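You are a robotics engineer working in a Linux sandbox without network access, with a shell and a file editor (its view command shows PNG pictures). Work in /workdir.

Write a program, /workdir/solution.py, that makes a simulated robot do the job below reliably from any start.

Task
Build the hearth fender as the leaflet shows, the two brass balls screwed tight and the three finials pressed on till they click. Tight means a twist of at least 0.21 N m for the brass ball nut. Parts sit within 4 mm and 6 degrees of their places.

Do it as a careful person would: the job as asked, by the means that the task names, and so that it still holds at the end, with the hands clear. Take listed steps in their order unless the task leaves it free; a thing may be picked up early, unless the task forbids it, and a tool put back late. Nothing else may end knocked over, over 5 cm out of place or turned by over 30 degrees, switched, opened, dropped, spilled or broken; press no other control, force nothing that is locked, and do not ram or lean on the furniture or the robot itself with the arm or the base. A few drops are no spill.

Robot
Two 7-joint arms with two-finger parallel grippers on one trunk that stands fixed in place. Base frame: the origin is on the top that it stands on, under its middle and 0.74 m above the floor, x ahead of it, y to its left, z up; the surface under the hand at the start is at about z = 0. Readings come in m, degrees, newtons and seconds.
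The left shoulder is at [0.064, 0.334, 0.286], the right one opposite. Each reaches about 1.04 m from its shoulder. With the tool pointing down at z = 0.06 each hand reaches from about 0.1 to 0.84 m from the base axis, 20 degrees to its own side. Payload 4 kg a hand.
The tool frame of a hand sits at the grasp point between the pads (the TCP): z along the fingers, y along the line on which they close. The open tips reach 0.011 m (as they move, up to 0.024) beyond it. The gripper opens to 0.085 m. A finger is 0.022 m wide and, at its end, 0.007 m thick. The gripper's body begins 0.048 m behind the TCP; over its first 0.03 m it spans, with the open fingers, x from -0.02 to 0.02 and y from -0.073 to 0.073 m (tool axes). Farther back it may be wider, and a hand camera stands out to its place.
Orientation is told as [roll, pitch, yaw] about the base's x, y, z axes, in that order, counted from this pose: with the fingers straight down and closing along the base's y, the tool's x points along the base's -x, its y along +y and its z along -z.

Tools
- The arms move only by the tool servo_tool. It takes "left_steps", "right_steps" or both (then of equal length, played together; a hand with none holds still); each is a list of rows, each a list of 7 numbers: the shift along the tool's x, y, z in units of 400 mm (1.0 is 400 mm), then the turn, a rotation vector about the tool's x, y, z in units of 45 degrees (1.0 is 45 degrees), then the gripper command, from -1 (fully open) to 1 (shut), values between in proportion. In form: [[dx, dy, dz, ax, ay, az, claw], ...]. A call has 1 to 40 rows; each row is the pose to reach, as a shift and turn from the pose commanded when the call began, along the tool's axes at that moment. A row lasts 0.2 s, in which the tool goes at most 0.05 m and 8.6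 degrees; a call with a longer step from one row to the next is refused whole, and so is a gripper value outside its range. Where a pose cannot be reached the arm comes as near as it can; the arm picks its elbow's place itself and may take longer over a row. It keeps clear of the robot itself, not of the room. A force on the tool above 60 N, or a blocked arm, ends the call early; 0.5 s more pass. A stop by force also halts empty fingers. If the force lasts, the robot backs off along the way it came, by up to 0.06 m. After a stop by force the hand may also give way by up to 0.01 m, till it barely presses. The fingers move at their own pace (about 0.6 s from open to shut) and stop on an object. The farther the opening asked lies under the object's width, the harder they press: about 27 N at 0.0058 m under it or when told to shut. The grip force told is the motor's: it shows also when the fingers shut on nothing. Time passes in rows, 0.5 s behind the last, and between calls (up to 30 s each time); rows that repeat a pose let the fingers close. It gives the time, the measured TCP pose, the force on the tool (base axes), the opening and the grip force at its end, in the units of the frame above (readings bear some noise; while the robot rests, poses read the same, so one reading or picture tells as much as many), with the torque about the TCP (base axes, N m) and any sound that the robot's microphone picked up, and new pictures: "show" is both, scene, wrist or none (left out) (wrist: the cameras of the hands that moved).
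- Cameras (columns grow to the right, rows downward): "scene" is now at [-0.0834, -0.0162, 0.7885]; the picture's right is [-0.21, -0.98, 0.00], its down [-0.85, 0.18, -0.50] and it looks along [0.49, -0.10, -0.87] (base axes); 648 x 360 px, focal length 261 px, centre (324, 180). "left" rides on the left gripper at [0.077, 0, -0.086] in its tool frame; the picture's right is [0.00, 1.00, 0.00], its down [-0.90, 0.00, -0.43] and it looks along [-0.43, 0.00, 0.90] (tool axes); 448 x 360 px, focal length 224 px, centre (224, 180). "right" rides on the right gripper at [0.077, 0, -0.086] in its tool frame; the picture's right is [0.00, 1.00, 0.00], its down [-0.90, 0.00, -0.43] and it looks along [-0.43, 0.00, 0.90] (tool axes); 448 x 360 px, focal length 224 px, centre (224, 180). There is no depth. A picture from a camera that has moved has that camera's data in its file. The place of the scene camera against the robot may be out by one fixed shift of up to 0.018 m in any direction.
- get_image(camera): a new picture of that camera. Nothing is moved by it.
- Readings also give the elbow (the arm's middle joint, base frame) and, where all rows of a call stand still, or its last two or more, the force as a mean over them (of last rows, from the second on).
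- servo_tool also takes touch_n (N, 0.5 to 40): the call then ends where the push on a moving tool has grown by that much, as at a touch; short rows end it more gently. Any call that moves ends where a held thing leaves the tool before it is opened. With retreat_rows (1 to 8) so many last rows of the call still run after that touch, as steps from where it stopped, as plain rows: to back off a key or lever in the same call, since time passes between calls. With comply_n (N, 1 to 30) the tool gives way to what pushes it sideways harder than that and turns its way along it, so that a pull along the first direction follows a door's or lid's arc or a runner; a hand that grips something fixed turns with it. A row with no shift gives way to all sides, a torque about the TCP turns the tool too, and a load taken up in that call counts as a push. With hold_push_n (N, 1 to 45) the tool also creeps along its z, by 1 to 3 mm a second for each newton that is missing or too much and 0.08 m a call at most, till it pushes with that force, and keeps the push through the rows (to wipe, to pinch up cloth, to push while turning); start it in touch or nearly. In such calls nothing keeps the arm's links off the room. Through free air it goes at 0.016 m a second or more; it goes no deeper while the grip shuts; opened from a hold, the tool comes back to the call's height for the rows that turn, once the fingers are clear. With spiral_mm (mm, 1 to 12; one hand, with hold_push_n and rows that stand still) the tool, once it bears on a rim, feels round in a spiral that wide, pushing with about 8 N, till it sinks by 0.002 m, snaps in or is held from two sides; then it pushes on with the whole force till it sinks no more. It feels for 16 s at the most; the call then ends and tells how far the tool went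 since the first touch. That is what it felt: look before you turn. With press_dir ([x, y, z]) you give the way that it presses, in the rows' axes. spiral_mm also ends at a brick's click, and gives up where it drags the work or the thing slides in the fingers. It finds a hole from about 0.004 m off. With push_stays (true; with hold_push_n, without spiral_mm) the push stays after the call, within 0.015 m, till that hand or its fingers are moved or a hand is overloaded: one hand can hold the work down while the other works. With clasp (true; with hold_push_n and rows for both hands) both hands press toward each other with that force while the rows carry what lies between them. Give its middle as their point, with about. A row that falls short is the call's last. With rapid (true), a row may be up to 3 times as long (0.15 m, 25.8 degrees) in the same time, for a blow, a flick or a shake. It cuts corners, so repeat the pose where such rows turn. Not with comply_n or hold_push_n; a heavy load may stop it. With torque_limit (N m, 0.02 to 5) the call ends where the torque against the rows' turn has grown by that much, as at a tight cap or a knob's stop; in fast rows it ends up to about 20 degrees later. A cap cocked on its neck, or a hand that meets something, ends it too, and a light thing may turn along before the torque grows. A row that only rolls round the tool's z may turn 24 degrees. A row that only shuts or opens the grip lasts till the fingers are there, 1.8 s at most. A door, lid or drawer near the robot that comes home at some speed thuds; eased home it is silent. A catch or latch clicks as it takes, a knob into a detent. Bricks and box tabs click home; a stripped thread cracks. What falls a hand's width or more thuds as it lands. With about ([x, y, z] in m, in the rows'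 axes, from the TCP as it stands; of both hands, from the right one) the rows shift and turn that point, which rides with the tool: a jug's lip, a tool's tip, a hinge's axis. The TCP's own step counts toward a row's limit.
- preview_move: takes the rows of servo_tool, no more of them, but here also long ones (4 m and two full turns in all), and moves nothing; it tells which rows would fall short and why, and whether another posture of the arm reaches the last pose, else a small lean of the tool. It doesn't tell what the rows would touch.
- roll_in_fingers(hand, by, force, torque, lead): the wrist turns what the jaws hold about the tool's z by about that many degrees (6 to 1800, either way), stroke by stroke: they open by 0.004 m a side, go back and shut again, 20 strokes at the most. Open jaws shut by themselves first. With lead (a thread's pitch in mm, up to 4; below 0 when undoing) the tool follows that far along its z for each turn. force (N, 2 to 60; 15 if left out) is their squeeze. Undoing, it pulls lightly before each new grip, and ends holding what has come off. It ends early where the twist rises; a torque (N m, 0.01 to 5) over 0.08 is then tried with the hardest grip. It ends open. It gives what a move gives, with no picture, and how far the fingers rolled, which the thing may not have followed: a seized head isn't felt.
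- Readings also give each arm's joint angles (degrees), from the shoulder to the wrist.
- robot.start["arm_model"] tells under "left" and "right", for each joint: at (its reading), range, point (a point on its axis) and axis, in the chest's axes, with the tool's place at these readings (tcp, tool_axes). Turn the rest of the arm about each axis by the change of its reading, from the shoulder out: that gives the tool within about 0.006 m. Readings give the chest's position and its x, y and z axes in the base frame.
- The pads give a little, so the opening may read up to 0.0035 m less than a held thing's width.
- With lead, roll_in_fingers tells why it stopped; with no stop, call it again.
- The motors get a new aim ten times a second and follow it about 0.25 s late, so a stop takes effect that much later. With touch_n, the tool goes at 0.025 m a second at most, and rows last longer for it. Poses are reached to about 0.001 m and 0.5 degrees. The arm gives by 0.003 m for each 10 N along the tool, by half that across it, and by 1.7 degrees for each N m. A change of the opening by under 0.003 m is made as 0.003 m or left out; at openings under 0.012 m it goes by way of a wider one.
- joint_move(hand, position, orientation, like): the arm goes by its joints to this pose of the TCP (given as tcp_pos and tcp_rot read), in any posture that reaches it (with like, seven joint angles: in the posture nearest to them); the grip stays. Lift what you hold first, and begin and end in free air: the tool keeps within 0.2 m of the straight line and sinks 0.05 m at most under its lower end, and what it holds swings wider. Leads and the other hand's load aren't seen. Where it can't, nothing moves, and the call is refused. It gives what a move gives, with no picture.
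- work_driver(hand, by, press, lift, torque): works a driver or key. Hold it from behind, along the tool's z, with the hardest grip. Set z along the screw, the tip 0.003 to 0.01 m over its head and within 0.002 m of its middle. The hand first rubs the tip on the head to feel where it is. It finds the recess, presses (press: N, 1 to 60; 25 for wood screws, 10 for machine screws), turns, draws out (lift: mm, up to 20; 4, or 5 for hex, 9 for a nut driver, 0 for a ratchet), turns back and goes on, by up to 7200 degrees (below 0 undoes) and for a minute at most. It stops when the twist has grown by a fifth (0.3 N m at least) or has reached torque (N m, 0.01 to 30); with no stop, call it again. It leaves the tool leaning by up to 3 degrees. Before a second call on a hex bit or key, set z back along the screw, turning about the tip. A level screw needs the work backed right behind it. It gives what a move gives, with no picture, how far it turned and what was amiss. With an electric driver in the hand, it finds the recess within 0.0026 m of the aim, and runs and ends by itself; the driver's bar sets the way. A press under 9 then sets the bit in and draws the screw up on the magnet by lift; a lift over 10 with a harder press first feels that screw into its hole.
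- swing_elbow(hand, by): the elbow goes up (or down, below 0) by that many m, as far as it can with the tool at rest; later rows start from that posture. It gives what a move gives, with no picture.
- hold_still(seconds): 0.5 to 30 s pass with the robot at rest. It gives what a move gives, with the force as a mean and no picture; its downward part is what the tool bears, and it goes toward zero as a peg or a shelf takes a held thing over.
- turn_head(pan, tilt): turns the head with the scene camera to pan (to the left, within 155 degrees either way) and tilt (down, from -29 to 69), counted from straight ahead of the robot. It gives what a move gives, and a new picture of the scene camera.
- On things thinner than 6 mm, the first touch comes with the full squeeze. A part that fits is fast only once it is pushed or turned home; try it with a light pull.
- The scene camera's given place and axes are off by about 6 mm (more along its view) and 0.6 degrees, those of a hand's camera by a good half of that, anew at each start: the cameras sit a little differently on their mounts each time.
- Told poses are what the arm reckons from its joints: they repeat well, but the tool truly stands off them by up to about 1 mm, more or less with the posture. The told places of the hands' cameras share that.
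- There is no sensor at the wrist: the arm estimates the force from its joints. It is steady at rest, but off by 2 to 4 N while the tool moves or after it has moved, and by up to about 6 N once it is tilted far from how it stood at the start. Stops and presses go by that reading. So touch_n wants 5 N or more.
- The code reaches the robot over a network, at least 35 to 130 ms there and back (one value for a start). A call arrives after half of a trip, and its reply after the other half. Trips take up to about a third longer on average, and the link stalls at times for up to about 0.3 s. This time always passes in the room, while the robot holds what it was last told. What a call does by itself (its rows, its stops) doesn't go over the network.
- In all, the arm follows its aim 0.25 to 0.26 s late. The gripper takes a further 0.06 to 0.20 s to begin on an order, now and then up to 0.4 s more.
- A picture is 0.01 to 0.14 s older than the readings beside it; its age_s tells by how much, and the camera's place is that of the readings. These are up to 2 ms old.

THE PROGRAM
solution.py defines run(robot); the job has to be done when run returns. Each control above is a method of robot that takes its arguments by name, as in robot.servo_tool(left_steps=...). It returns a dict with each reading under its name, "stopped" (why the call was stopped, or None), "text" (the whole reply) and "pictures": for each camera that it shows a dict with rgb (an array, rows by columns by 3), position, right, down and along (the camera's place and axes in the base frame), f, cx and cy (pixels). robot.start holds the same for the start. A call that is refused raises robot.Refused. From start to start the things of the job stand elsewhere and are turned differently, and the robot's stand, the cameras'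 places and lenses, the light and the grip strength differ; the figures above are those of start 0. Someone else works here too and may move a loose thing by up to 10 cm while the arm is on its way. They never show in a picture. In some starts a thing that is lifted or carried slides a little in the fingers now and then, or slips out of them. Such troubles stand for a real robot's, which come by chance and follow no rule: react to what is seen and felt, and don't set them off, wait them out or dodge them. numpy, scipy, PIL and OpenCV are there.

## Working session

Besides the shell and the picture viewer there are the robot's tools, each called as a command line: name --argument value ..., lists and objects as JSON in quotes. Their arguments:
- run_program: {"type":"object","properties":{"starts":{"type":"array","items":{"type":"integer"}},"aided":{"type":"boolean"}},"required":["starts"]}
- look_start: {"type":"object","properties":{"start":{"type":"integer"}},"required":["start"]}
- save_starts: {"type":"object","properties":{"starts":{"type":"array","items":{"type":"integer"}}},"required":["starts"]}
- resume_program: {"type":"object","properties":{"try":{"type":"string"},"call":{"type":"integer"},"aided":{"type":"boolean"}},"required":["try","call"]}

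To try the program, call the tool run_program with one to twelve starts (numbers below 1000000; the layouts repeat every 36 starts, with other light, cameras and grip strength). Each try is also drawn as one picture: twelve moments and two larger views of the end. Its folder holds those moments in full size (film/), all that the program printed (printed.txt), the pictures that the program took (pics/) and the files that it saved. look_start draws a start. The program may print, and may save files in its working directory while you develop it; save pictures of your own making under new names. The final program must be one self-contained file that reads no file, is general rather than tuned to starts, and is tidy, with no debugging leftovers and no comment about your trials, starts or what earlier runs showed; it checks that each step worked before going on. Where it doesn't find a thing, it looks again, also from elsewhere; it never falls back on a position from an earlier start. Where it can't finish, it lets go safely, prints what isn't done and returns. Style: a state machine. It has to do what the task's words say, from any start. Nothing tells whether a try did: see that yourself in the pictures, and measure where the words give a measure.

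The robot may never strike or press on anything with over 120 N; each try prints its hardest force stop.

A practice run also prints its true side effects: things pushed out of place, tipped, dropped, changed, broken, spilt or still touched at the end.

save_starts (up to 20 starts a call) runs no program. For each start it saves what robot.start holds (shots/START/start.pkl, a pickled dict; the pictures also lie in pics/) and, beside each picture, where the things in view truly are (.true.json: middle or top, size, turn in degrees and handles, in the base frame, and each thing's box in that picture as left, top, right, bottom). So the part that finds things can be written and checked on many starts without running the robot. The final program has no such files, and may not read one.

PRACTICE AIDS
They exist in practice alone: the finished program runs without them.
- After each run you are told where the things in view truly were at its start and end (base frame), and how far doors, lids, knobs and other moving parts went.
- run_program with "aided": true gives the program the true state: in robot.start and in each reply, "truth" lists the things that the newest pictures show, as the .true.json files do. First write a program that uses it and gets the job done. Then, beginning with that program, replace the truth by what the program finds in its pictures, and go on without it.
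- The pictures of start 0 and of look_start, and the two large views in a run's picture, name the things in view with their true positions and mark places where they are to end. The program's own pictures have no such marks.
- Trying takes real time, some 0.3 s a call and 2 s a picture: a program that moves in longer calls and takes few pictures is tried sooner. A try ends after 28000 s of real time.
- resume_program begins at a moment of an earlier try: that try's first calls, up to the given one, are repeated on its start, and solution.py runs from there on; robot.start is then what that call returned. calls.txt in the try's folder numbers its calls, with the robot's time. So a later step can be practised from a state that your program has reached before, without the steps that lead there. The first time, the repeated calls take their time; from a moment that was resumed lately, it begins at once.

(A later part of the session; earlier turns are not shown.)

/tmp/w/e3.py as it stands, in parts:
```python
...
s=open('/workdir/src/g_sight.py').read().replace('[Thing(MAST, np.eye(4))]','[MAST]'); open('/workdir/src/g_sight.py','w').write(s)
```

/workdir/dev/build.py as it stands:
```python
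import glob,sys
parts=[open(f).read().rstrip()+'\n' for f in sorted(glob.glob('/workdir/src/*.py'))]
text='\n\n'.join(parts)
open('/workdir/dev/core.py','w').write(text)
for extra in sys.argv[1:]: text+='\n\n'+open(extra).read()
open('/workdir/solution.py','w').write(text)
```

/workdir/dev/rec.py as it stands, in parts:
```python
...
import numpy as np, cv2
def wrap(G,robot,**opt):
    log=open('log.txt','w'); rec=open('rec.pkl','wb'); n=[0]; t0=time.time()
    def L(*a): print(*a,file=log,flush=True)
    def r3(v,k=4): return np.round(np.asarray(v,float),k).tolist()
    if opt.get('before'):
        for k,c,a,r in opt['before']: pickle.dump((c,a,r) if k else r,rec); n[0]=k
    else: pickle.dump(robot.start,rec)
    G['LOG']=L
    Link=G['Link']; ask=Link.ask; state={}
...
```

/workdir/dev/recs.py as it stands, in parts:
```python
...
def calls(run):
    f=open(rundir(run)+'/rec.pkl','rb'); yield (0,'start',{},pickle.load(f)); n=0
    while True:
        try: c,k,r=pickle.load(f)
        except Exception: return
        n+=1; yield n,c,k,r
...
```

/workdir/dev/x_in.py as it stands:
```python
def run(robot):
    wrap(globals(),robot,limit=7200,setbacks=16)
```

run_program --starts '[181,182,183,184,187,190,191,192,194,196,198,202]'

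```text
start 181: the program crashed; ended at 0 s after 0 calls; force stops 0; side effects: none; picture: runs/023_start181/film.png
truly, at the start (base frame, m): fender base middle [0.36, 0.065, 0.023], turned -90.0 degrees; collared post middle [0.387, 0.414, 0.106], turned -85.0 degrees; twisted bar middle [0.382, 0.462, 0.106], turned -85.0 degrees; knuckled bar middle [0.205, 0.326, 0.013], turned 28.0 degrees; twisted bar middle [0.395, 0.318, 0.106], turned -85.0 degrees; collared post middle [0.391, 0.366, 0.106], turned -85.0 degrees; channel rail middle [0.256, 0.057, 0.006], turned -89.0 degrees; brass rail middle [0.472, 0.264, 0.004], turned 91.0 degrees; forged ring middle [0.103, -0.031, 0.023], turned -71.0 degrees; forged ring middle [0.164, 0.095, 0.023], turned 67.0 degrees; forged ring middle [0.336, -0.417, 0.023], turned 60.0 degrees; forged ring middle [0.202, -0.031, 0.023], turned -153.0 degrees; brass ball nut middle [0.435, -0.246, 0.018], turned 105.0 degrees; bud finial middle [0.182, -0.233, 0.012], turned 25.0 degrees; bud finial middle [0.472, 0.082, 0.012], turned -120.0 degrees; bud finial middle [0.52, -0.259, 0.012], turned 130.0 degrees
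truly, at the end (base frame, m): fender base middle [0.36, 0.065, 0.023], turned -90.0 degrees; collared post middle [0.387, 0.414, 0.106], turned -85.0 degrees; twisted bar middle [0.382, 0.462, 0.106], turned -85.0 degrees; knuckled bar middle [0.205, 0.326, 0.013], turned 28.0 degrees; twisted bar middle [0.395, 0.318, 0.106], turned -85.0 degrees; collared post middle [0.391, 0.366, 0.106], turned -85.0 degrees; channel rail middle [0.256, 0.057, 0.006], turned -89.0 degrees; brass rail middle [0.472, 0.264, 0.004], turned 91.0 degrees; forged ring middle [0.103, -0.031, 0.023], turned -71.0 degrees; forged ring middle [0.164, 0.095, 0.023], turned 67.0 degrees; forged ring middle [0.336, -0.417, 0.023], turned 60.0 degrees; forged ring middle [0.202, -0.031, 0.023], turned -153.0 degrees; brass ball nut middle [0.435, -0.246, 0.018], turned 105.0 degrees; bud finial middle [0.182, -0.233, 0.012], turned 25.0 degrees; bud finial middle [0.472, 0.082, 0.012], turned -120.0 degrees; bud finial middle [0.52, -0.259, 0.012], turned 130.0 degrees
Traceback (most recent call last):
  File "solution.py", line 2872, in wrap
    try: opt.get('make',Job)(robot).run()
         ~~~~~~~~~~~~~~~~~~~~~~~~~~~~~~^^
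  File "solution.py", line 2304, in run
    state = state()
  File "solution.py", line 2798, in g
    L('==',name,'cpu %.0f real %.0f'%(time.process_time(),time.time()-t0))
    ~^^^^^^^^^^^^^^^^^^^^^^^^^^^^^^^^^^^^^^^^^^^^^^^^^^^^^^^^^^^^^^^^^^^^^
  File "solution.py", line 2743, in L
    def L(*a): print(*a,file=log,flush=True)
               ~~~~~^^^^^^^^^^^^^^^^^^^^^^^^
TypeError: wrap.<locals>.<lambda>() got an unexpected keyword argument 'file'

During handling of the above exception, another exception occurred:

Traceback (most recent call last):
  File "solution.py", line 2882, in run
    wrap(globals(),robot,limit=7200,setbacks=16)
    ~~~~^^^^^^^^^^^^^^^^^^^^^^^^^^^^^^^^^^^^^^^^
  File "solution.py", line 2875, in wrap
    L(traceback.format_exc()); print(traceback.format_exc()[-400:])
    ~^^^^^^^^^^^^^^^^^^^^^^^^
  File "solution.py", line 2743, in L
    def L(*a): print(*a,file=log,flush=True)
               ~~~~~^^^^^^^^^^^^^^^^^^^^^^^^
TypeError: wrap.<locals>.<lambda>() got an unexpected keyword argument 'file'

start 182: the program crashed; ended at 0 s after 0 calls; force stops 0; side effects: none; picture: runs/023_start182/film.png
truly, at the start (base frame, m): fender base middle [0.381, -0.322, 0.023], turned -90.0 degrees; collared post middle [0.382, 0.07, 0.106], turned -99.0 degrees; twisted bar middle [0.389, 0.118, 0.106], turned -99.0 degrees; knuckled bar middle [0.156, -0.042, 0.013], turned 179.0 degrees; twisted bar middle [0.367, -0.024, 0.106], turned -99.0 degrees; collared post middle [0.375, 0.023, 0.106], turned -99.0 degrees; channel rail middle [0.235, -0.285, 0.006], turned -90.0 degrees; brass rail middle [0.511, -0.197, 0.004], turned -89.0 degrees; forged ring middle [0.281, -0.3, 0.023], turned -82.0 degrees; forged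 ring middle [0.52, -0.572, 0.023], turned -149.0 degrees; forged ring middle [0.467, -0.632, 0.023], turned -147.0 degrees; forged ring middle [0.358, -0.663, 0.023], turned -111.0 degrees; brass ball nut middle [0.508, -0.5, 0.018], turned 154.0 degrees; bud finial middle [0.169, -0.289, 0.012], turned 77.0 degrees; bud finial middle [0.563, -0.664, 0.012], turned -135.0 degrees; bud finial middle [0.462, -0.759, 0.012], turned 45.0 degrees
truly, at the end (base frame, m): fender base middle [0.381, -0.322, 0.023], turned -90.0 degrees; collared post middle [0.382, 0.07, 0.106], turned -99.0 degrees; twisted bar middle [0.389, 0.118, 0.106], turned -99.0 degrees; knuckled bar middle [0.156, -0.042, 0.013], turned 179.0 degrees; twisted bar middle [0.367, -0.024, 0.106], turned -99.0 degrees; collared post middle [0.375, 0.023, 0.106], turned -99.0 degrees; channel rail middle [0.235, -0.285, 0.006], turned -90.0 degrees; brass rail middle [0.511, -0.197, 0.004], turned -89.0 degrees; forged ring middle [0.281, -0.3, 0.023], turned -82.0 degrees; forged ring middle [0.52, -0.572, 0.023], turned -149.0 degrees; forged ring middle [0.467, -0.632, 0.023], turned -147.0 degrees; forged ring middle [0.358, -0.663, 0.023], turned -111.0 degrees; brass ball nut middle [0.508, -0.5, 0.018], turned 154.0 degrees; bud finial middle [0.169, -0.289, 0.012], turned 77.0 degrees; bud finial middle [0.563, -0.664, 0.012], turned -135.0 degrees; bud finial middle [0.462, -0.759, 0.012], turned 45.0 degrees
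Traceback (most recent call last):
  File "solution.py", line 2872, in wrap
    try: opt.get('make',Job)(robot).run()
         ~~~~~~~~~~~~~~~~~~~~~~~~~~~~~~^^
  File "solution.py", line 2304, in run
    state = state()
  File "solution.py", line 2798, in g
    L('==',name,'cpu %.0f real %.0f'%(time.process_time(),time.time()-t0))
    ~^^^^^^^^^^^^^^^^^^^^^^^^^^^^^^^^^^^^^^^^^^^^^^^^^^^^^^^^^^^^^^^^^^^^^
  File "solution.py", line 2743, in L
    def L(*a): print(*a,file=log,flush=True)
               ~~~~~^^^^^^^^^^^^^^^^^^^^^^^^
TypeError: wrap.<locals>.<lambda>() got an unexpected keyword argument 'file'

During handling of the above exception, another exception occurred:

Traceback (most recent call last):
  File "solution.py", line 2882, in run
    wrap(globals(),robot,limit=7200,setbacks=16)
    ~~~~^^^^^^^^^^^^^^^^^^^^^^^^^^^^^^^^^^^^^^^^
  File "solution.py", line 2875, in wrap
    L(traceback.format_exc()); print(traceback.format_exc()[-400:])
    ~^^^^^^^^^^^^^^^^^^^^^^^^
  File "solution.py", line 2743, in L
    def L(*a): print(*a,file=log,flush=True)
               ~~~~~^^^^^^^^^^^^^^^^^^^^^^^^
TypeError: wrap.<locals>.<lambda>() got an unexpected keyword argument 'file'

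start 183: the program crashed; ended at 0 s after 0 calls; force stops 0; side effects: none; picture: runs/023_start183/film.png
truly, at the start (base frame, m): fender base middle [0.36, 0.065, 0.023], turned -90.0 degrees; collared post middle [0.35, 0.411, 0.106], turned -93.0 degrees; twisted bar middle [0.352, 0.459, 0.106], turned -93.0 degrees; knuckled bar middle [0.47, 0.275, 0.013], turned -55.0 degrees; twisted bar middle [0.346, 0.315, 0.106], turned -93.0 degrees; collared post middle [0.348, 0.363, 0.106], turned -93.0 degrees; channel rail middle [0.198, 0.126, 0.006], turned -74.0 degrees; brass rail middle [0.492, 0.064, 0.004], turned -99.0 degrees; forged ring middle [0.174, -0.066, 0.023], turned 108.0 degrees; forged ring middle [0.396, -0.277, 0.023], turned 3.0 degrees; forged ring middle [0.38, -0.135, 0.023], turned 85.0 degrees; forged ring middle [0.048, -0.087, 0.023], turned -55.0 degrees; brass ball nut middle [0.569, -0.236, 0.018], turned 116.0 degrees; bud finial middle [0.346, -0.351, 0.012], turned 137.0 degrees; bud finial middle [0.477, -0.122, 0.012], turned -123.0 degrees; bud finial middle [0.045, -0.206, 0.012], turned -3.0 degrees
truly, at the end (base frame, m): fender base middle [0.36, 0.065, 0.023], turned -90.0 degrees; collared post middle [0.35, 0.411, 0.106], turned -93.0 degrees; twisted bar middle [0.352, 0.459, 0.106], turned -93.0 degrees; knuckled bar middle [0.47, 0.275, 0.013], turned -55.0 degrees; twisted bar middle [0.346, 0.315, 0.106], turned -93.0 degrees; collared post middle [0.348, 0.363, 0.106], turned -93.0 degrees; channel rail middle [0.198, 0.126, 0.006], turned -74.0 degrees; brass rail middle [0.492, 0.064, 0.004], turned -99.0 degrees; forged ring middle [0.174, -0.066, 0.023], turned 108.0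 degrees; forged ring middle [0.396, -0.277, 0.023], turned 3.0 degrees; forged ring middle [0.38, -0.135, 0.023], turned 85.0 degrees; forged ring middle [0.048, -0.087, 0.023], turned -55.0 degrees; brass ball nut middle [0.569, -0.236, 0.018], turned 116.0 degrees; bud finial middle [0.346, -0.351, 0.012], turned 137.0 degrees; bud finial middle [0.477, -0.122, 0.012], turned -123.0 degrees; bud finial middle [0.045, -0.206, 0.012], turned -3.0 degrees
Traceback (most recent call last):
  File "solution.py", line 2872, in wrap
    try: opt.get('make',Job)(robot).run()
         ~~~~~~~~~~~~~~~~~~~~~~~~~~~~~~^^
  File "solution.py", line 2304, in run
    state = state()
  File "solution.py", line 2798, in g
    L('==',name,'cpu %.0f real %.0f'%(time.process_time(),time.time()-t0))
    ~^^^^^^^^^^^^^^^^^^^^^^^^^^^^^^^^^^^^^^^^^^^^^^^^^^^^^^^^^^^^^^^^^^^^^
  File "solution.py", line 2743, in L
    def L(*a): print(*a,file=log,flush=True)
               ~~~~~^^^^^^^^^^^^^^^^^^^^^^^^
TypeError: wrap.<locals>.<lambda>() got an unexpected keyword argument 'file'

During handling of the above exception, another exception occurred:

Traceback (most recent call last):
  File "solution.py", line 2882, in run
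    wrap(globals(),robot,limit=7200,setbacks=16)
    ~~~~^^^^^^^^^^^^^^^^^^^^^^^^^^^^^^^^^^^^^^^^
  File "solution.py", line 2875, in wrap
    L(traceback.format_exc()); print(traceback.format_exc()[-400:])
    ~^^^^^^^^^^^^^^^^^^^^^^^^
  File "solution.py", line 2743, in L
    def L(*a): print(*a,file=log,flush=True)
               ~~~~~^^^^^^^^^^^^^^^^^^^^^^^^
TypeError: wrap.<locals>.<lambda>() got an unexpected keyword argument 'file'

start 184: the program crashed; ended at 0 s after 0 calls; force stops 0; side effects: none; picture: runs/023_start184/film.png
truly, at the start (base frame, m): fender base middle [0.361, -0.191, 0.023], turned -91.0 degrees; collared post middle [0.379, 0.147, 0.106], turned -90.0 degrees; twisted bar middle [0.379, 0.195, 0.106], turned -90.0 degrees; knuckled bar middle [0.132, 0.107, 0.013], turned 42.0 degrees; twisted bar middle [0.378, 0.051, 0.106], turned -90.0 degrees; collared post middle [0.378, 0.099, 0.106], turned -90.0 degrees; channel rail middle [0.164, -0.155, 0.006], turned 94.0 degrees; brass rail middle [0.506, -0.122, 0.004], turned -87.0 degrees; forged ring middle [0.199, -0.397, 0.023], turned 76.0 degrees; forged ring middle [0.226, -0.088, 0.023], turned 71.0 degrees; forged ring middle [0.545, -0.562, 0.023], turned -12.0 degrees; forged ring middle [0.573, -0.512, 0.023], turned -6.0 degrees; brass ball nut middle [0.479, -0.48, 0.018], turned 92.0 degrees; bud finial middle [0.375, -0.463, 0.012], turned -134.0 degrees; bud finial middle [0.333, -0.4, 0.012], turned 18.0 degrees; bud finial middle [0.253, -0.241, 0.012], turned 108.0 degrees
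truly, at the end (base frame, m): fender base middle [0.361, -0.191, 0.023], turned -91.0 degrees; collared post middle [0.379, 0.147, 0.106], turned -90.0 degrees; twisted bar middle [0.379, 0.195, 0.106], turned -90.0 degrees; knuckled bar middle [0.132, 0.107, 0.013], turned 42.0 degrees; twisted bar middle [0.378, 0.051, 0.106], turned -90.0 degrees; collared post middle [0.378, 0.099, 0.106], turned -90.0 degrees; channel rail middle [0.164, -0.155, 0.006], turned 94.0 degrees; brass rail middle [0.506, -0.122, 0.004], turned -87.0 degrees; forged ring middle [0.199, -0.397, 0.023], turned 76.0 degrees; forged ring middle [0.226, -0.088, 0.023], turned 71.0 degrees; forged ring middle [0.545, -0.562, 0.023], turned -12.0 degrees; forged ring middle [0.573, -0.512, 0.023], turned -6.0 degrees; brass ball nut middle [0.479, -0.48, 0.018], turned 92.0 degrees; bud finial middle [0.375, -0.463, 0.012], turned -134.0 degrees; bud finial middle [0.333, -0.4, 0.012], turned 18.0 degrees; bud finial middle [0.253, -0.241, 0.012], turned 108.0 degrees
Traceback (most recent call last):
  File "solution.py", line 2872, in wrap
    try: opt.get('make',Job)(robot).run()
         ~~~~~~~~~~~~~~~~~~~~~~~~~~~~~~^^
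  File "solution.py", line 2304, in run
    state = state()
  File "solution.py", line 2798, in g
    L('==',name,'cpu %.0f real %.0f'%(time.process_time(),time.time()-t0))
    ~^^^^^^^^^^^^^^^^^^^^^^^^^^^^^^^^^^^^^^^^^^^^^^^^^^^^^^^^^^^^^^^^^^^^^
  File "solution.py", line 2743, in L
    def L(*a): print(*a,file=log,flush=True)
               ~~~~~^^^^^^^^^^^^^^^^^^^^^^^^
TypeError: wrap.<locals>.<lambda>() got an unexpected keyword argument 'file'

During handling of the above exception, another exception occurred:

Traceback (most recent call last):
  File "solution.py", line 2882, in run
    wrap(globals(),robot,limit=7200,setbacks=16)
    ~~~~^^^^^^^^^^^^^^^^^^^^^^^^^^^^^^^^^^^^^^^^
  File "solution.py", line 2875, in wrap
    L(traceback.format_exc()); print(traceback.format_exc()[-400:])
    ~^^^^^^^^^^^^^^^^^^^^^^^^
  File "solution.py", line 2743, in L
    def L(*a): print(*a,file=log,flush=True)
               ~~~~~^^^^^^^^^^^^^^^^^^^^^^^^
TypeError: wrap.<locals>.<lambda>() got an unexpected keyword argument 'file'

start 187: the program crashed; ended at 0 s after 0 calls; force stops 0; side effects: none; picture: runs/023_start187/film.png
truly, at the start (base frame, m): fender base middle [0.36, 0.065, 0.023], turned -90.0 degrees; collared post middle [0.355, 0.42, 0.106], turned -97.0 degrees; twisted bar middle [0.361, 0.467, 0.106], turned -97.0 degrees; knuckled bar middle [0.468, 0.334, 0.013], turned 4.0 degrees; twisted bar middle [0.344, 0.324, 0.106], turned -97.0 degrees; collared post middle [0.349, 0.372, 0.106], turned -97.0 degrees; channel rail middle [0.236, 0.221, 0.006], turned -95.0 degrees; brass rail middle [0.463, 0.079, 0.004], turned -91.0 degrees; forged ring middle [0.158, -0.171, 0.023], turned 0.0 degrees; forged ring middle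 [0.513, -0.036, 0.023], turned -105.0 degrees; forged ring middle [0.126, 0.05, 0.023], turned 67.0 degrees; forged ring middle [0.436, -0.242, 0.023], turned 45.0 degrees; brass ball nut middle [0.088, -0.231, 0.018], turned -77.0 degrees; bud finial middle [0.434, -0.137, 0.012], turned -126.0 degrees; bud finial middle [0.364, -0.27, 0.012], turned 9.0 degrees; bud finial middle [0.232, -0.09, 0.012], turned 132.0 degrees
truly, at the end (base frame, m): fender base middle [0.36, 0.065, 0.023], turned -90.0 degrees; collared post middle [0.355, 0.42, 0.106], turned -97.0 degrees; twisted bar middle [0.361, 0.467, 0.106], turned -97.0 degrees; knuckled bar middle [0.468, 0.334, 0.013], turned 4.0 degrees; twisted bar middle [0.344, 0.324, 0.106], turned -97.0 degrees; collared post middle [0.349, 0.372, 0.106], turned -97.0 degrees; channel rail middle [0.236, 0.221, 0.006], turned -95.0 degrees; brass rail middle [0.463, 0.079, 0.004], turned -91.0 degrees; forged ring middle [0.158, -0.171, 0.023], turned 0.0 degrees; forged ring middle [0.513, -0.036, 0.023], turned -105.0 degrees; forged ring middle [0.126, 0.05, 0.023], turned 67.0 degrees; forged ring middle [0.436, -0.242, 0.023], turned 45.0 degrees; brass ball nut middle [0.088, -0.231, 0.018], turned -77.0 degrees; bud finial middle [0.434, -0.137, 0.012], turned -126.0 degrees; bud finial middle [0.364, -0.27, 0.012], turned 9.0 degrees; bud finial middle [0.232, -0.09, 0.012], turned 132.0 degrees
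Traceback (most recent call last):
  File "solution.py", line 2872, in wrap
    try: opt.get('make',Job)(robot).run()
         ~~~~~~~~~~~~~~~~~~~~~~~~~~~~~~^^
  File "solution.py", line 2304, in run
    state = state()
  File "solution.py", line 2798, in g
    L('==',name,'cpu %.0f real %.0f'%(time.process_time(),time.time()-t0))
    ~^^^^^^^^^^^^^^^^^^^^^^^^^^^^^^^^^^^^^^^^^^^^^^^^^^^^^^^^^^^^^^^^^^^^^
  File "solution.py", line 2743, in L
    def L(*a): print(*a,file=log,flush=True)
               ~~~~~^^^^^^^^^^^^^^^^^^^^^^^^
TypeError: wrap.<locals>.<lambda>() got an unexpected keyword argument 'file'

During handling of the above exception, another exception occurred:

Traceback (most recent call last):
  File "solution.py", line 2882, in run
    wrap(globals(),robot,limit=7200,setbacks=16)
    ~~~~^^^^^^^^^^^^^^^^^^^^^^^^^^^^^^^^^^^^^^^^
  File "solution.py", line 2875, in wrap
    L(traceback.format_exc()); print(traceback.format_exc()[-400:])
    ~^^^^^^^^^^^^^^^^^^^^^^^^
  File "solution.py", line 2743, in L
    def L(*a): print(*a,file=log,flush=True)
               ~~~~~^^^^^^^^^^^^^^^^^^^^^^^^
TypeError: wrap.<locals>.<lambda>() got an unexpected keyword argument 'file'

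start 190: the program crashed; ended at 0 s after 0 calls; force stops 0; side effects: none; picture: runs/023_start190/film.png
truly, at the start (base frame, m): fender base middle [0.354, 0.175, 0.023], turned -94.0 degrees; twisted bar middle [0.276, 0.573, 0.106], turned -96.0 degrees; knuckled bar middle [0.452, 0.373, 0.013], turned -37.0 degrees; twisted bar middle [0.262, 0.43, 0.106], turned -96.0 degrees; collared post middle [0.267, 0.478, 0.106], turned -96.0 degrees; channel rail middle [0.241, 0.161, 0.006], turned -91.0 degrees; brass rail middle [0.49, 0.224, 0.004], turned -96.0 degrees; forged ring middle [0.594, -0.193, 0.023], turned -47.0 degrees; forged ring middle [0.179, 0.01, 0.023], turned 149.0 degrees; forged ring middle [0.143, -0.279, 0.023], turned 6.0 degrees; forged ring middle [0.315, -0.302, 0.023], turned -16.0 degrees; brass ball nut middle [0.445, -0.163, 0.018], turned -12.0 degrees; bud finial middle [0.366, -0.058, 0.012], turned 95.0 degrees; bud finial middle [0.078, 0.108, 0.012], turned -52.0 degrees; bud finial middle [0.111, -0.094, 0.012], turned -19.0 degrees; brass ball nut middle [0.331, -0.166, 0.018], turned -77.0 degrees
truly, at the end (base frame, m): fender base middle [0.354, 0.175, 0.023], turned -94.0 degrees; twisted bar middle [0.276, 0.573, 0.106], turned -96.0 degrees; knuckled bar middle [0.452, 0.373, 0.013], turned -37.0 degrees; twisted bar middle [0.262, 0.43, 0.106], turned -96.0 degrees; collared post middle [0.267, 0.478, 0.106], turned -96.0 degrees; channel rail middle [0.241, 0.161, 0.006], turned -91.0 degrees; brass rail middle [0.49, 0.224, 0.004], turned -96.0 degrees; forged ring middle [0.594, -0.193, 0.023], turned -47.0 degrees; forged ring middle [0.179, 0.01, 0.023], turned 149.0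 degrees; forged ring middle [0.143, -0.279, 0.023], turned 6.0 degrees; forged ring middle [0.315, -0.302, 0.023], turned -16.0 degrees; brass ball nut middle [0.445, -0.163, 0.018], turned -12.0 degrees; bud finial middle [0.366, -0.058, 0.012], turned 95.0 degrees; bud finial middle [0.078, 0.108, 0.012], turned -52.0 degrees; bud finial middle [0.111, -0.094, 0.012], turned -19.0 degrees; brass ball nut middle [0.331, -0.166, 0.018], turned -77.0 degrees
Traceback (most recent call last):
  File "solution.py", line 2872, in wrap
    try: opt.get('make',Job)(robot).run()
         ~~~~~~~~~~~~~~~~~~~~~~~~~~~~~~^^
  File "solution.py", line 2304, in run
    state = state()
  File "solution.py", line 2798, in g
    L('==',name,'cpu %.0f real %.0f'%(time.process_time(),time.time()-t0))
    ~^^^^^^^^^^^^^^^^^^^^^^^^^^^^^^^^^^^^^^^^^^^^^^^^^^^^^^^^^^^^^^^^^^^^^
  File "solution.py", line 2743, in L
    def L(*a): print(*a,file=log,flush=True)
               ~~~~~^^^^^^^^^^^^^^^^^^^^^^^^
TypeError: wrap.<locals>.<lambda>() got an unexpected keyword argument 'file'

During handling of the above exception, another exception occurred:

Traceback (most recent call last):
  File "solution.py", line 2882, in run
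    wrap(globals(),robot,limit=7200,setbacks=16)
    ~~~~^^^^^^^^^^^^^^^^^^^^^^^^^^^^^^^^^^^^^^^^
  File "solution.py", line 2875, in wrap
    L(traceback.format_exc()); print(traceback.format_exc()[-400:])
    ~^^^^^^^^^^^^^^^^^^^^^^^^
  File "solution.py", line 2743, in L
    def L(*a): print(*a,file=log,flush=True)
               ~~~~~^^^^^^^^^^^^^^^^^^^^^^^^
TypeError: wrap.<locals>.<lambda>() got an unexpected keyword argument 'file'

start 191: the program crashed; ended at 0 s after 0 calls; force stops 0; side effects: none; picture: runs/023_start191/film.png
truly, at the start (base frame, m): fender base middle [0.341, -0.227, 0.023], turned -93.0 degrees; collared post middle [0.335, 0.115, 0.106], turned -113.0 degrees; twisted bar middle [0.353, 0.159, 0.106], turned -113.0 degrees; knuckled bar middle [0.44, 0.044, 0.013], turned 177.0 degrees; twisted bar middle [0.297, 0.026, 0.106], turned -113.0 degrees; collared post middle [0.316, 0.071, 0.106], turned -113.0 degrees; channel rail middle [0.203, -0.288, 0.006], turned -86.0 degrees; brass rail middle [0.515, -0.155, 0.004], turned -90.0 degrees; forged ring middle [0.558, -0.521, 0.023], turned -7.0 degrees; forged ring middle [0.342, -0.588, 0.023], turned -70.0 degrees; brass ball nut middle [0.436, -0.429, 0.018], turned 71.0 degrees; bud finial middle [0.427, -0.604, 0.012], turned -11.0 degrees; bud finial middle [0.339, -0.733, 0.012], turned -150.0 degrees; ring block middle [0.27, -0.535, 0.008], turned -90.0 degrees; fender leaflet middle [0.641, -0.235, 0.133], turned -90.0 degrees; bar block middle [0.316, 0.071, 0.02], turned -113.0 degrees
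truly, at the end (base frame, m): fender base middle [0.341, -0.227, 0.023], turned -93.0 degrees; collared post middle [0.335, 0.115, 0.106], turned -113.0 degrees; twisted bar middle [0.353, 0.159, 0.106], turned -113.0 degrees; knuckled bar middle [0.44, 0.044, 0.013], turned 177.0 degrees; twisted bar middle [0.297, 0.026, 0.106], turned -113.0 degrees; collared post middle [0.316, 0.071, 0.106], turned -113.0 degrees; channel rail middle [0.203, -0.288, 0.006], turned -86.0 degrees; brass rail middle [0.515, -0.155, 0.004], turned -90.0 degrees; forged ring middle [0.558, -0.521, 0.023], turned -7.0 degrees; forged ring middle [0.342, -0.588, 0.023], turned -70.0 degrees; brass ball nut middle [0.436, -0.429, 0.018], turned 71.0 degrees; bud finial middle [0.427, -0.604, 0.012], turned -11.0 degrees; bud finial middle [0.339, -0.733, 0.012], turned -150.0 degrees; ring block middle [0.27, -0.535, 0.008], turned -90.0 degrees; fender leaflet middle [0.641, -0.235, 0.133], turned -90.0 degrees; bar block middle [0.316, 0.071, 0.02], turned -113.0 degrees
Traceback (most recent call last):
  File "solution.py", line 2872, in wrap
    try: opt.get('make',Job)(robot).run()
         ~~~~~~~~~~~~~~~~~~~~~~~~~~~~~~^^
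  File "solution.py", line 2304, in run
    state = state()
  File "solution.py", line 2798, in g
    L('==',name,'cpu %.0f real %.0f'%(time.process_time(),time.time()-t0))
    ~^^^^^^^^^^^^^^^^^^^^^^^^^^^^^^^^^^^^^^^^^^^^^^^^^^^^^^^^^^^^^^^^^^^^^
  File "solution.py", line 2743, in L
    def L(*a): print(*a,file=log,flush=True)
               ~~~~~^^^^^^^^^^^^^^^^^^^^^^^^
TypeError: wrap.<locals>.<lambda>() got an unexpected keyword argument 'file'

During handling of the above exception, another exception occurred:

Traceback (most recent call last):
  File "solution.py", line 2882, in run
    wrap(globals(),robot,limit=7200,setbacks=16)
    ~~~~^^^^^^^^^^^^^^^^^^^^^^^^^^^^^^^^^^^^^^^^
  File "solution.py", line 2875, in wrap
    L(traceback.format_exc()); print(traceback.format_exc()[-400:])
    ~^^^^^^^^^^^^^^^^^^^^^^^^
  File "solution.py", line 2743, in L
    def L(*a): print(*a,file=log,flush=True)
               ~~~~~^^^^^^^^^^^^^^^^^^^^^^^^
TypeError: wrap.<locals>.<lambda>() got an unexpected keyword argument 'file'

start 192: the program crashed; ended at 0 s after 0 calls; force stops 0; side effects: none; picture: runs/023_start192/film.png
truly, at the start (base frame, m): fender base middle [0.367, -0.021, 0.023], turned 83.0 degrees; collared post middle [0.346, 0.318, 0.106], turned -91.0 degrees; twisted bar middle [0.347, 0.366, 0.106], turned -91.0 degrees; knuckled bar middle [0.46, 0.299, 0.013], turned -165.0 degrees; twisted bar middle [0.345, 0.222, 0.106], turned -91.0 degrees; collared post middle [0.346, 0.27, 0.106], turned -91.0 degrees; channel rail middle [0.246, -0.035, 0.006], turned -89.0 degrees; brass rail middle [0.506, -0.023, 0.004], turned -91.0 degrees; forged ring middle [0.336, -0.433, 0.023], turned 101.0 degrees; forged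 ring middle [0.486, -0.29, 0.023], turned 67.0 degrees; forged ring middle [0.549, -0.369, 0.023], turned -47.0 degrees; brass ball nut middle [0.07, -0.23, 0.018], turned -84.0 degrees; bud finial middle [0.128, -0.158, 0.012], turned 110.0 degrees; bud finial middle [0.416, -0.285, 0.012], turned -137.0 degrees; bud finial middle [0.187, -0.129, 0.012], turned -61.0 degrees; brass ball nut middle [0.396, -0.392, 0.018], turned 30.0 degrees
truly, at the end (base frame, m): fender base middle [0.367, -0.021, 0.023], turned 83.0 degrees; collared post middle [0.346, 0.318, 0.106], turned -91.0 degrees; twisted bar middle [0.347, 0.366, 0.106], turned -91.0 degrees; knuckled bar middle [0.46, 0.299, 0.013], turned -165.0 degrees; twisted bar middle [0.345, 0.222, 0.106], turned -91.0 degrees; collared post middle [0.346, 0.27, 0.106], turned -91.0 degrees; channel rail middle [0.246, -0.035, 0.006], turned -89.0 degrees; brass rail middle [0.506, -0.023, 0.004], turned -91.0 degrees; forged ring middle [0.336, -0.433, 0.023], turned 101.0 degrees; forged ring middle [0.486, -0.29, 0.023], turned 67.0 degrees; forged ring middle [0.549, -0.369, 0.023], turned -47.0 degrees; brass ball nut middle [0.07, -0.23, 0.018], turned -84.0 degrees; bud finial middle [0.128, -0.158, 0.012], turned 110.0 degrees; bud finial middle [0.416, -0.285, 0.012], turned -137.0 degrees; bud finial middle [0.187, -0.129, 0.012], turned -61.0 degrees; brass ball nut middle [0.396, -0.392, 0.018], turned 30.0 degrees
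Traceback (most recent call last):
  File "solution.py", line 2872, in wrap
    try: opt.get('make',Job)(robot).run()
         ~~~~~~~~~~~~~~~~~~~~~~~~~~~~~~^^
  File "solution.py", line 2304, in run
    state = state()
  File "solution.py", line 2798, in g
    L('==',name,'cpu %.0f real %.0f'%(time.process_time(),time.time()-t0))
    ~^^^^^^^^^^^^^^^^^^^^^^^^^^^^^^^^^^^^^^^^^^^^^^^^^^^^^^^^^^^^^^^^^^^^^
  File "solution.py", line 2743, in L
    def L(*a): print(*a,file=log,flush=True)
               ~~~~~^^^^^^^^^^^^^^^^^^^^^^^^
TypeError: wrap.<locals>.<lambda>() got an unexpected keyword argument 'file'

During handling of the above exception, another exception occurred:

Traceback (most recent call last):
  File "solution.py", line 2882, in run
    wrap(globals(),robot,limit=7200,setbacks=16)
    ~~~~^^^^^^^^^^^^^^^^^^^^^^^^^^^^^^^^^^^^^^^^
  File "solution.py", line 2875, in wrap
    L(traceback.format_exc()); print(traceback.format_exc()[-400:])
    ~^^^^^^^^^^^^^^^^^^^^^^^^
  File "solution.py", line 2743, in L
    def L(*a): print(*a,file=log,flush=True)
               ~~~~~^^^^^^^^^^^^^^^^^^^^^^^^
TypeError: wrap.<locals>.<lambda>() got an unexpected keyword argument 'file'

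start 194: the program crashed; ended at 0 s after 0 calls; force stops 0; side effects: none; picture: runs/023_start194/film.png
truly, at the start (base frame, m): fender base middle [0.5, -0.01, 0.023], turned -178.0 degrees; collared post middle [0.876, -0.05, 0.106], turned 170.0 degrees; twisted bar middle [0.923, -0.059, 0.106], turned 170.0 degrees; knuckled bar middle [0.754, 0.21, 0.013], turned -149.0 degrees; twisted bar middle [0.781, -0.033, 0.106], turned 170.0 degrees; collared post middle [0.829, -0.041, 0.106], turned 170.0 degrees; channel rail middle [0.497, 0.249, 0.006], turned 61.0 degrees; brass rail middle [0.329, -0.123, 0.004], turned 178.0 degrees; forged ring middle [0.181, -0.036, 0.023], turned 119.0 degrees; forged ring middle [0.275, 0.168, 0.023], turned 176.0 degrees; forged ring middle [0.214, -0.228, 0.023], turned -164.0 degrees; forged ring middle [0.05, 0.078, 0.023], turned -49.0 degrees; brass ball nut middle [0.621, -0.138, 0.018], turned -55.0 degrees; bud finial middle [0.246, 0.01, 0.012], turned -31.0 degrees; bud finial middle [0.22, 0.249, 0.012], turned 136.0 degrees; bud finial middle [0.106, -0.076, 0.012], turned 12.0 degrees
truly, at the end (base frame, m): fender base middle [0.5, -0.01, 0.023], turned -178.0 degrees; collared post middle [0.876, -0.05, 0.106], turned 170.0 degrees; twisted bar middle [0.923, -0.059, 0.106], turned 170.0 degrees; knuckled bar middle [0.754, 0.21, 0.013], turned -149.0 degrees; twisted bar middle [0.781, -0.033, 0.106], turned 170.0 degrees; collared post middle [0.829, -0.041, 0.106], turned 170.0 degrees; channel rail middle [0.497, 0.249, 0.006], turned 61.0 degrees; brass rail middle [0.329, -0.123, 0.004], turned 178.0 degrees; forged ring middle [0.181, -0.036, 0.023], turned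 119.0 degrees; forged ring middle [0.275, 0.168, 0.023], turned 176.0 degrees; forged ring middle [0.214, -0.228, 0.023], turned -164.0 degrees; forged ring middle [0.05, 0.078, 0.023], turned -49.0 degrees; brass ball nut middle [0.621, -0.138, 0.018], turned -55.0 degrees; bud finial middle [0.246, 0.01, 0.012], turned -31.0 degrees; bud finial middle [0.22, 0.249, 0.012], turned 136.0 degrees; bud finial middle [0.106, -0.076, 0.012], turned 12.0 degrees
Traceback (most recent call last):
  File "solution.py", line 2872, in wrap
    try: opt.get('make',Job)(robot).run()
         ~~~~~~~~~~~~~~~~~~~~~~~~~~~~~~^^
  File "solution.py", line 2304, in run
    state = state()
  File "solution.py", line 2798, in g
    L('==',name,'cpu %.0f real %.0f'%(time.process_time(),time.time()-t0))
    ~^^^^^^^^^^^^^^^^^^^^^^^^^^^^^^^^^^^^^^^^^^^^^^^^^^^^^^^^^^^^^^^^^^^^^
  File "solution.py", line 2743, in L
    def L(*a): print(*a,file=log,flush=True)
               ~~~~~^^^^^^^^^^^^^^^^^^^^^^^^
TypeError: wrap.<locals>.<lambda>() got an unexpected keyword argument 'file'

During handling of the above exception, another exception occurred:

Traceback (most recent call last):
  File "solution.py", line 2882, in run
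    wrap(globals(),robot,limit=7200,setbacks=16)
    ~~~~^^^^^^^^^^^^^^^^^^^^^^^^^^^^^^^^^^^^^^^^
  File "solution.py", line 2875, in wrap
    L(traceback.format_exc()); print(traceback.format_exc()[-400:])
    ~^^^^^^^^^^^^^^^^^^^^^^^^
  File "solution.py", line 2743, in L
    def L(*a): print(*a,file=log,flush=True)
               ~~~~~^^^^^^^^^^^^^^^^^^^^^^^^
TypeError: wrap.<locals>.<lambda>() got an unexpected keyword argument 'file'

start 196: the program crashed; ended at 0 s after 0 calls; force stops 0; side effects: none; picture: runs/023_start196/film.png
truly, at the start (base frame, m): fender base middle [0.347, 0.056, 0.023], turned -86.0 degrees; collared post middle [0.337, 0.411, 0.106], turned -85.0 degrees; twisted bar middle [0.333, 0.458, 0.106], turned -85.0 degrees; knuckled bar middle [0.443, 0.396, 0.013], turned -2.0 degrees; twisted bar middle [0.345, 0.315, 0.106], turned -85.0 degrees; collared post middle [0.341, 0.363, 0.106], turned -85.0 degrees; channel rail middle [0.235, 0.065, 0.006], turned -90.0 degrees; brass rail middle [0.462, 0.093, 0.004], turned 93.0 degrees; forged ring middle [0.343, -0.224, 0.023], turned -53.0 degrees; forged ring middle [0.141, 0.003, 0.023], turned -55.0 degrees; forged ring middle [0.463, -0.092, 0.023], turned -102.0 degrees; forged ring middle [0.528, -0.307, 0.023], turned -50.0 degrees; brass ball nut middle [0.388, -0.152, 0.018], turned 5.0 degrees; bud finial middle [0.568, -0.165, 0.012], turned -119.0 degrees; bud finial middle [0.402, -0.212, 0.012], turned -136.0 degrees; bud finial middle [0.446, -0.392, 0.012], turned 176.0 degrees
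truly, at the end (base frame, m): fender base middle [0.347, 0.056, 0.023], turned -86.0 degrees; collared post middle [0.337, 0.411, 0.106], turned -85.0 degrees; twisted bar middle [0.333, 0.458, 0.106], turned -85.0 degrees; knuckled bar middle [0.443, 0.396, 0.013], turned -2.0 degrees; twisted bar middle [0.345, 0.315, 0.106], turned -85.0 degrees; collared post middle [0.341, 0.363, 0.106], turned -85.0 degrees; channel rail middle [0.235, 0.065, 0.006], turned -90.0 degrees; brass rail middle [0.462, 0.093, 0.004], turned 93.0 degrees; forged ring middle [0.343, -0.224, 0.023], turned -53.0 degrees; forged ring middle [0.141, 0.003, 0.023], turned -55.0 degrees; forged ring middle [0.463, -0.092, 0.023], turned -102.0 degrees; forged ring middle [0.528, -0.307, 0.023], turned -50.0 degrees; brass ball nut middle [0.388, -0.152, 0.018], turned 5.0 degrees; bud finial middle [0.568, -0.165, 0.012], turned -119.0 degrees; bud finial middle [0.402, -0.212, 0.012], turned -136.0 degrees; bud finial middle [0.446, -0.392, 0.012], turned 176.0 degrees
Traceback (most recent call last):
  File "solution.py", line 2872, in wrap
    try: opt.get('make',Job)(robot).run()
         ~~~~~~~~~~~~~~~~~~~~~~~~~~~~~~^^
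  File "solution.py", line 2304, in run
    state = state()
  File "solution.py", line 2798, in g
    L('==',name,'cpu %.0f real %.0f'%(time.process_time(),time.time()-t0))
    ~^^^^^^^^^^^^^^^^^^^^^^^^^^^^^^^^^^^^^^^^^^^^^^^^^^^^^^^^^^^^^^^^^^^^^
  File "solution.py", line 2743, in L
    def L(*a): print(*a,file=log,flush=True)
               ~~~~~^^^^^^^^^^^^^^^^^^^^^^^^
TypeError: wrap.<locals>.<lambda>() got an unexpected keyword argument 'file'

During handling of the above exception, another exception occurred:

Traceback (most recent call last):
  File "solution.py", line 2882, in run
    wrap(globals(),robot,limit=7200,setbacks=16)
    ~~~~^^^^^^^^^^^^^^^^^^^^^^^^^^^^^^^^^^^^^^^^
  File "solution.py", line 2875, in wrap
    L(traceback.format_exc()); print(traceback.format_exc()[-400:])
    ~^^^^^^^^^^^^^^^^^^^^^^^^
  File "solution.py", line 2743, in L
    def L(*a): print(*a,file=log,flush=True)
               ~~~~~^^^^^^^^^^^^^^^^^^^^^^^^
TypeError: wrap.<locals>.<lambda>() got an unexpected keyword argument 'file'

start 198: the program crashed; ended at 0 s after 0 calls; force stops 0; side effects: none; picture: runs/023_start198/film.png
truly, at the start (base frame, m): fender base middle [0.351, -0.285, 0.023], turned -94.0 degrees; collared post middle [0.335, 0.064, 0.106], turned -76.0 degrees; twisted bar middle [0.323, 0.111, 0.106], turned -76.0 degrees; knuckled bar middle [0.521, -0.039, 0.013], turned -61.0 degrees; twisted bar middle [0.358, -0.029, 0.106], turned -76.0 degrees; collared post middle [0.347, 0.018, 0.106], turned -76.0 degrees; channel rail middle [0.176, -0.134, 0.006], turned 73.0 degrees; brass rail middle [0.488, -0.256, 0.004], turned -99.0 degrees; forged ring middle [0.135, -0.593, 0.023], turned 71.0 degrees; forged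 ring middle [0.494, -0.432, 0.023], turned -140.0 degrees; forged ring middle [0.474, -0.56, 0.023], turned -143.0 degrees; forged ring middle [0.35, -0.641, 0.023], turned -26.0 degrees; brass ball nut middle [0.567, -0.631, 0.018], turned -44.0 degrees; bud finial middle [0.572, -0.571, 0.012], turned -99.0 degrees; bud finial middle [0.192, -0.369, 0.012], turned 163.0 degrees; bud finial middle [0.403, -0.504, 0.012], turned 161.0 degrees
truly, at the end (base frame, m): fender base middle [0.351, -0.285, 0.023], turned -94.0 degrees; collared post middle [0.335, 0.064, 0.106], turned -76.0 degrees; twisted bar middle [0.323, 0.111, 0.106], turned -76.0 degrees; knuckled bar middle [0.521, -0.039, 0.013], turned -61.0 degrees; twisted bar middle [0.358, -0.029, 0.106], turned -76.0 degrees; collared post middle [0.347, 0.018, 0.106], turned -76.0 degrees; channel rail middle [0.176, -0.134, 0.006], turned 73.0 degrees; brass rail middle [0.488, -0.256, 0.004], turned -99.0 degrees; forged ring middle [0.135, -0.593, 0.023], turned 71.0 degrees; forged ring middle [0.494, -0.432, 0.023], turned -140.0 degrees; forged ring middle [0.474, -0.56, 0.023], turned -143.0 degrees; forged ring middle [0.35, -0.641, 0.023], turned -26.0 degrees; brass ball nut middle [0.567, -0.631, 0.018], turned -44.0 degrees; bud finial middle [0.572, -0.571, 0.012], turned -99.0 degrees; bud finial middle [0.192, -0.369, 0.012], turned 163.0 degrees; bud finial middle [0.403, -0.504, 0.012], turned 161.0 degrees
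Traceback (most recent call last):
  File "solution.py", line 2872, in wrap
    try: opt.get('make',Job)(robot).run()
         ~~~~~~~~~~~~~~~~~~~~~~~~~~~~~~^^
  File "solution.py", line 2304, in run
    state = state()
  File "solution.py", line 2798, in g
    L('==',name,'cpu %.0f real %.0f'%(time.process_time(),time.time()-t0))
    ~^^^^^^^^^^^^^^^^^^^^^^^^^^^^^^^^^^^^^^^^^^^^^^^^^^^^^^^^^^^^^^^^^^^^^
  File "solution.py", line 2743, in L
    def L(*a): print(*a,file=log,flush=True)
               ~~~~~^^^^^^^^^^^^^^^^^^^^^^^^
TypeError: wrap.<locals>.<lambda>() got an unexpected keyword argument 'file'

During handling of the above exception, another exception occurred:

Traceback (most recent call last):
  File "solution.py", line 2882, in run
    wrap(globals(),robot,limit=7200,setbacks=16)
    ~~~~^^^^^^^^^^^^^^^^^^^^^^^^^^^^^^^^^^^^^^^^
  File "solution.py", line 2875, in wrap
    L(traceback.format_exc()); print(traceback.format_exc()[-400:])
    ~^^^^^^^^^^^^^^^^^^^^^^^^
  File "solution.py", line 2743, in L
    def L(*a): print(*a,file=log,flush=True)
               ~~~~~^^^^^^^^^^^^^^^^^^^^^^^^
TypeError: wrap.<locals>.<lambda>() got an unexpected keyword argument 'file'

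start 202: the program crashed; ended at 0 s after 0 calls; force stops 0; side effects: none; picture: runs/023_start202/film.png
truly, at the start (base frame, m): fender base middle [0.36, -0.285, 0.023], turned -90.0 degrees; collared post middle [0.347, 0.06, 0.106], turned -87.0 degrees; twisted bar middle [0.345, 0.108, 0.106], turned -87.0 degrees; knuckled bar middle [0.438, 0.02, 0.013], turned 3.0 degrees; twisted bar middle [0.352, -0.036, 0.106], turned -87.0 degrees; collared post middle [0.35, 0.012, 0.106], turned -87.0 degrees; channel rail middle [0.244, -0.244, 0.006], turned -92.0 degrees; brass rail middle [0.474, -0.264, 0.004], turned -93.0 degrees; forged ring middle [0.576, -0.656, 0.023], turned -60.0 degrees; forged ring middle [0.559, -0.573, 0.023], turned -65.0 degrees; forged ring middle [0.439, -0.708, 0.023], turned 106.0 degrees; brass ball nut middle [0.42, -0.579, 0.018], turned -110.0 degrees; bud finial middle [0.15, -0.363, 0.012], turned -89.0 degrees; bud finial middle [0.177, -0.213, 0.012], turned 70.0 degrees; bud finial middle [0.345, -0.506, 0.012], turned 13.0 degrees; brass ball nut middle [0.417, -0.507, 0.018], turned -39.0 degrees
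truly, at the end (base frame, m): fender base middle [0.36, -0.285, 0.023], turned -90.0 degrees; collared post middle [0.347, 0.06, 0.106], turned -87.0 degrees; twisted bar middle [0.345, 0.108, 0.106], turned -87.0 degrees; knuckled bar middle [0.438, 0.02, 0.013], turned 3.0 degrees; twisted bar middle [0.352, -0.036, 0.106], turned -87.0 degrees; collared post middle [0.35, 0.012, 0.106], turned -87.0 degrees; channel rail middle [0.244, -0.244, 0.006], turned -92.0 degrees; brass rail middle [0.474, -0.264, 0.004], turned -93.0 degrees; forged ring middle [0.576, -0.656, 0.023], turned -60.0 degrees; forged ring middle [0.559, -0.573, 0.023], turned -65.0 degrees; forged ring middle [0.439, -0.708, 0.023], turned 106.0 degrees; brass ball nut middle [0.42, -0.579, 0.018], turned -110.0 degrees; bud finial middle [0.15, -0.363, 0.012], turned -89.0 degrees; bud finial middle [0.177, -0.213, 0.012], turned 70.0 degrees; bud finial middle [0.345, -0.506, 0.012], turned 13.0 degrees; brass ball nut middle [0.417, -0.507, 0.018], turned -39.0 degrees
Traceback (most recent call last):
  File "solution.py", line 2872, in wrap
    try: opt.get('make',Job)(robot).run()
         ~~~~~~~~~~~~~~~~~~~~~~~~~~~~~~^^
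  File "solution.py", line 2304, in run
    state = state()
  File "solution.py", line 2798, in g
    L('==',name,'cpu %.0f real %.0f'%(time.process_time(),time.time()-t0))
    ~^^^^^^^^^^^^^^^^^^^^^^^^^^^^^^^^^^^^^^^^^^^^^^^^^^^^^^^^^^^^^^^^^^^^^
  File "solution.py", line 2743, in L
    def L(*a): print(*a,file=log,flush=True)
               ~~~~~^^^^^^^^^^^^^^^^^^^^^^^^
TypeError: wrap.<locals>.<lambda>() got an unexpected keyword argument 'file'

During handling of the above exception, another exception occurred:

Traceback (most recent call last):
  File "solution.py", line 2882, in run
    wrap(globals(),robot,limit=7200,setbacks=16)
    ~~~~^^^^^^^^^^^^^^^^^^^^^^^^^^^^^^^^^^^^^^^^
  File "solution.py", line 2875, in wrap
    L(traceback.format_exc()); print(traceback.format_exc()[-400:])
    ~^^^^^^^^^^^^^^^^^^^^^^^^
  File "solution.py", line 2743, in L
    def L(*a): print(*a,file=log,flush=True)
               ~~~~~^^^^^^^^^^^^^^^^^^^^^^^^
TypeError: wrap.<locals>.<lambda>() got an unexpected keyword argument 'file'
```

```bash
cd /workdir && rm -rf runs/023_* && sed -i "s/^def wrap(G,robot,\*\*opt):/def wrap(G,robot,**opt):\n    from builtins import print/" dev/rec.py && python3 dev/build.py dev/rec.py dev/x_in.py && mkdir -p /tmp/w/t && cd /tmp/w/t && cat > /tmp/w/replay0.py <<'EOF'
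"""Runs solution.py on the recorded replies of a run's first calls (the calls must agree in kind)."""
import sys,runpy; sys.path[:0]=['/workdir/dev']
from recs import calls
C=calls(sys.argv[1]); 
class Robot:
    class Refused(Exception): pass
    start=next(C)[3]
    def __getattr__(s,name):
        def f(**k):
            n,c,a,r=next(C)
            if c!=name: raise RuntimeError('diverged at %d: %s for %s'%(n,name,c))
            if isinstance(r,str): raise s.Refused(r)
            return r
        return f
runpy.run_path('/workdir/solution.py')['run'](Robot())
EOF
python3 /tmp/w/replay0.py 022_start178; tail -8 log.txt | cut -c1-200; grep -c . log.txt
```

```text
placed 16 setbacks 1 cpu 122 real 121 calls 683 mem 381
  #680 servo r t1630 [0.2769, 0.028, 0.2403] [-0.6, -75.0, -14.5] F [0.3, 0.5, -0.8] g 0.04 {'touch_n': 15} 
PRINT Step 8: a bud finial is in place
== look_again cpu 122 real 121
== choose cpu 122 real 121
  #681 joint r t1631 [0.2778, 0.0274, 0.3106] [-0.6, -74.9, -14.6] F [0.8, -0.5, -1.5] g 0.04  
  #682 joint r t1634 [0.4417, -0.1044, 0.4349] [31.2, -1.7, -108.9] F [-0.5, 1.0, 0.0] g 0.04  
  #683 joint r t1637 [0.4312, -0.2495, 0.8535] [33.6, 76.3, -146.4] F [0.9, -0.3, -1.7] g 0.04  
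PRINT The fender is built.
1048
```

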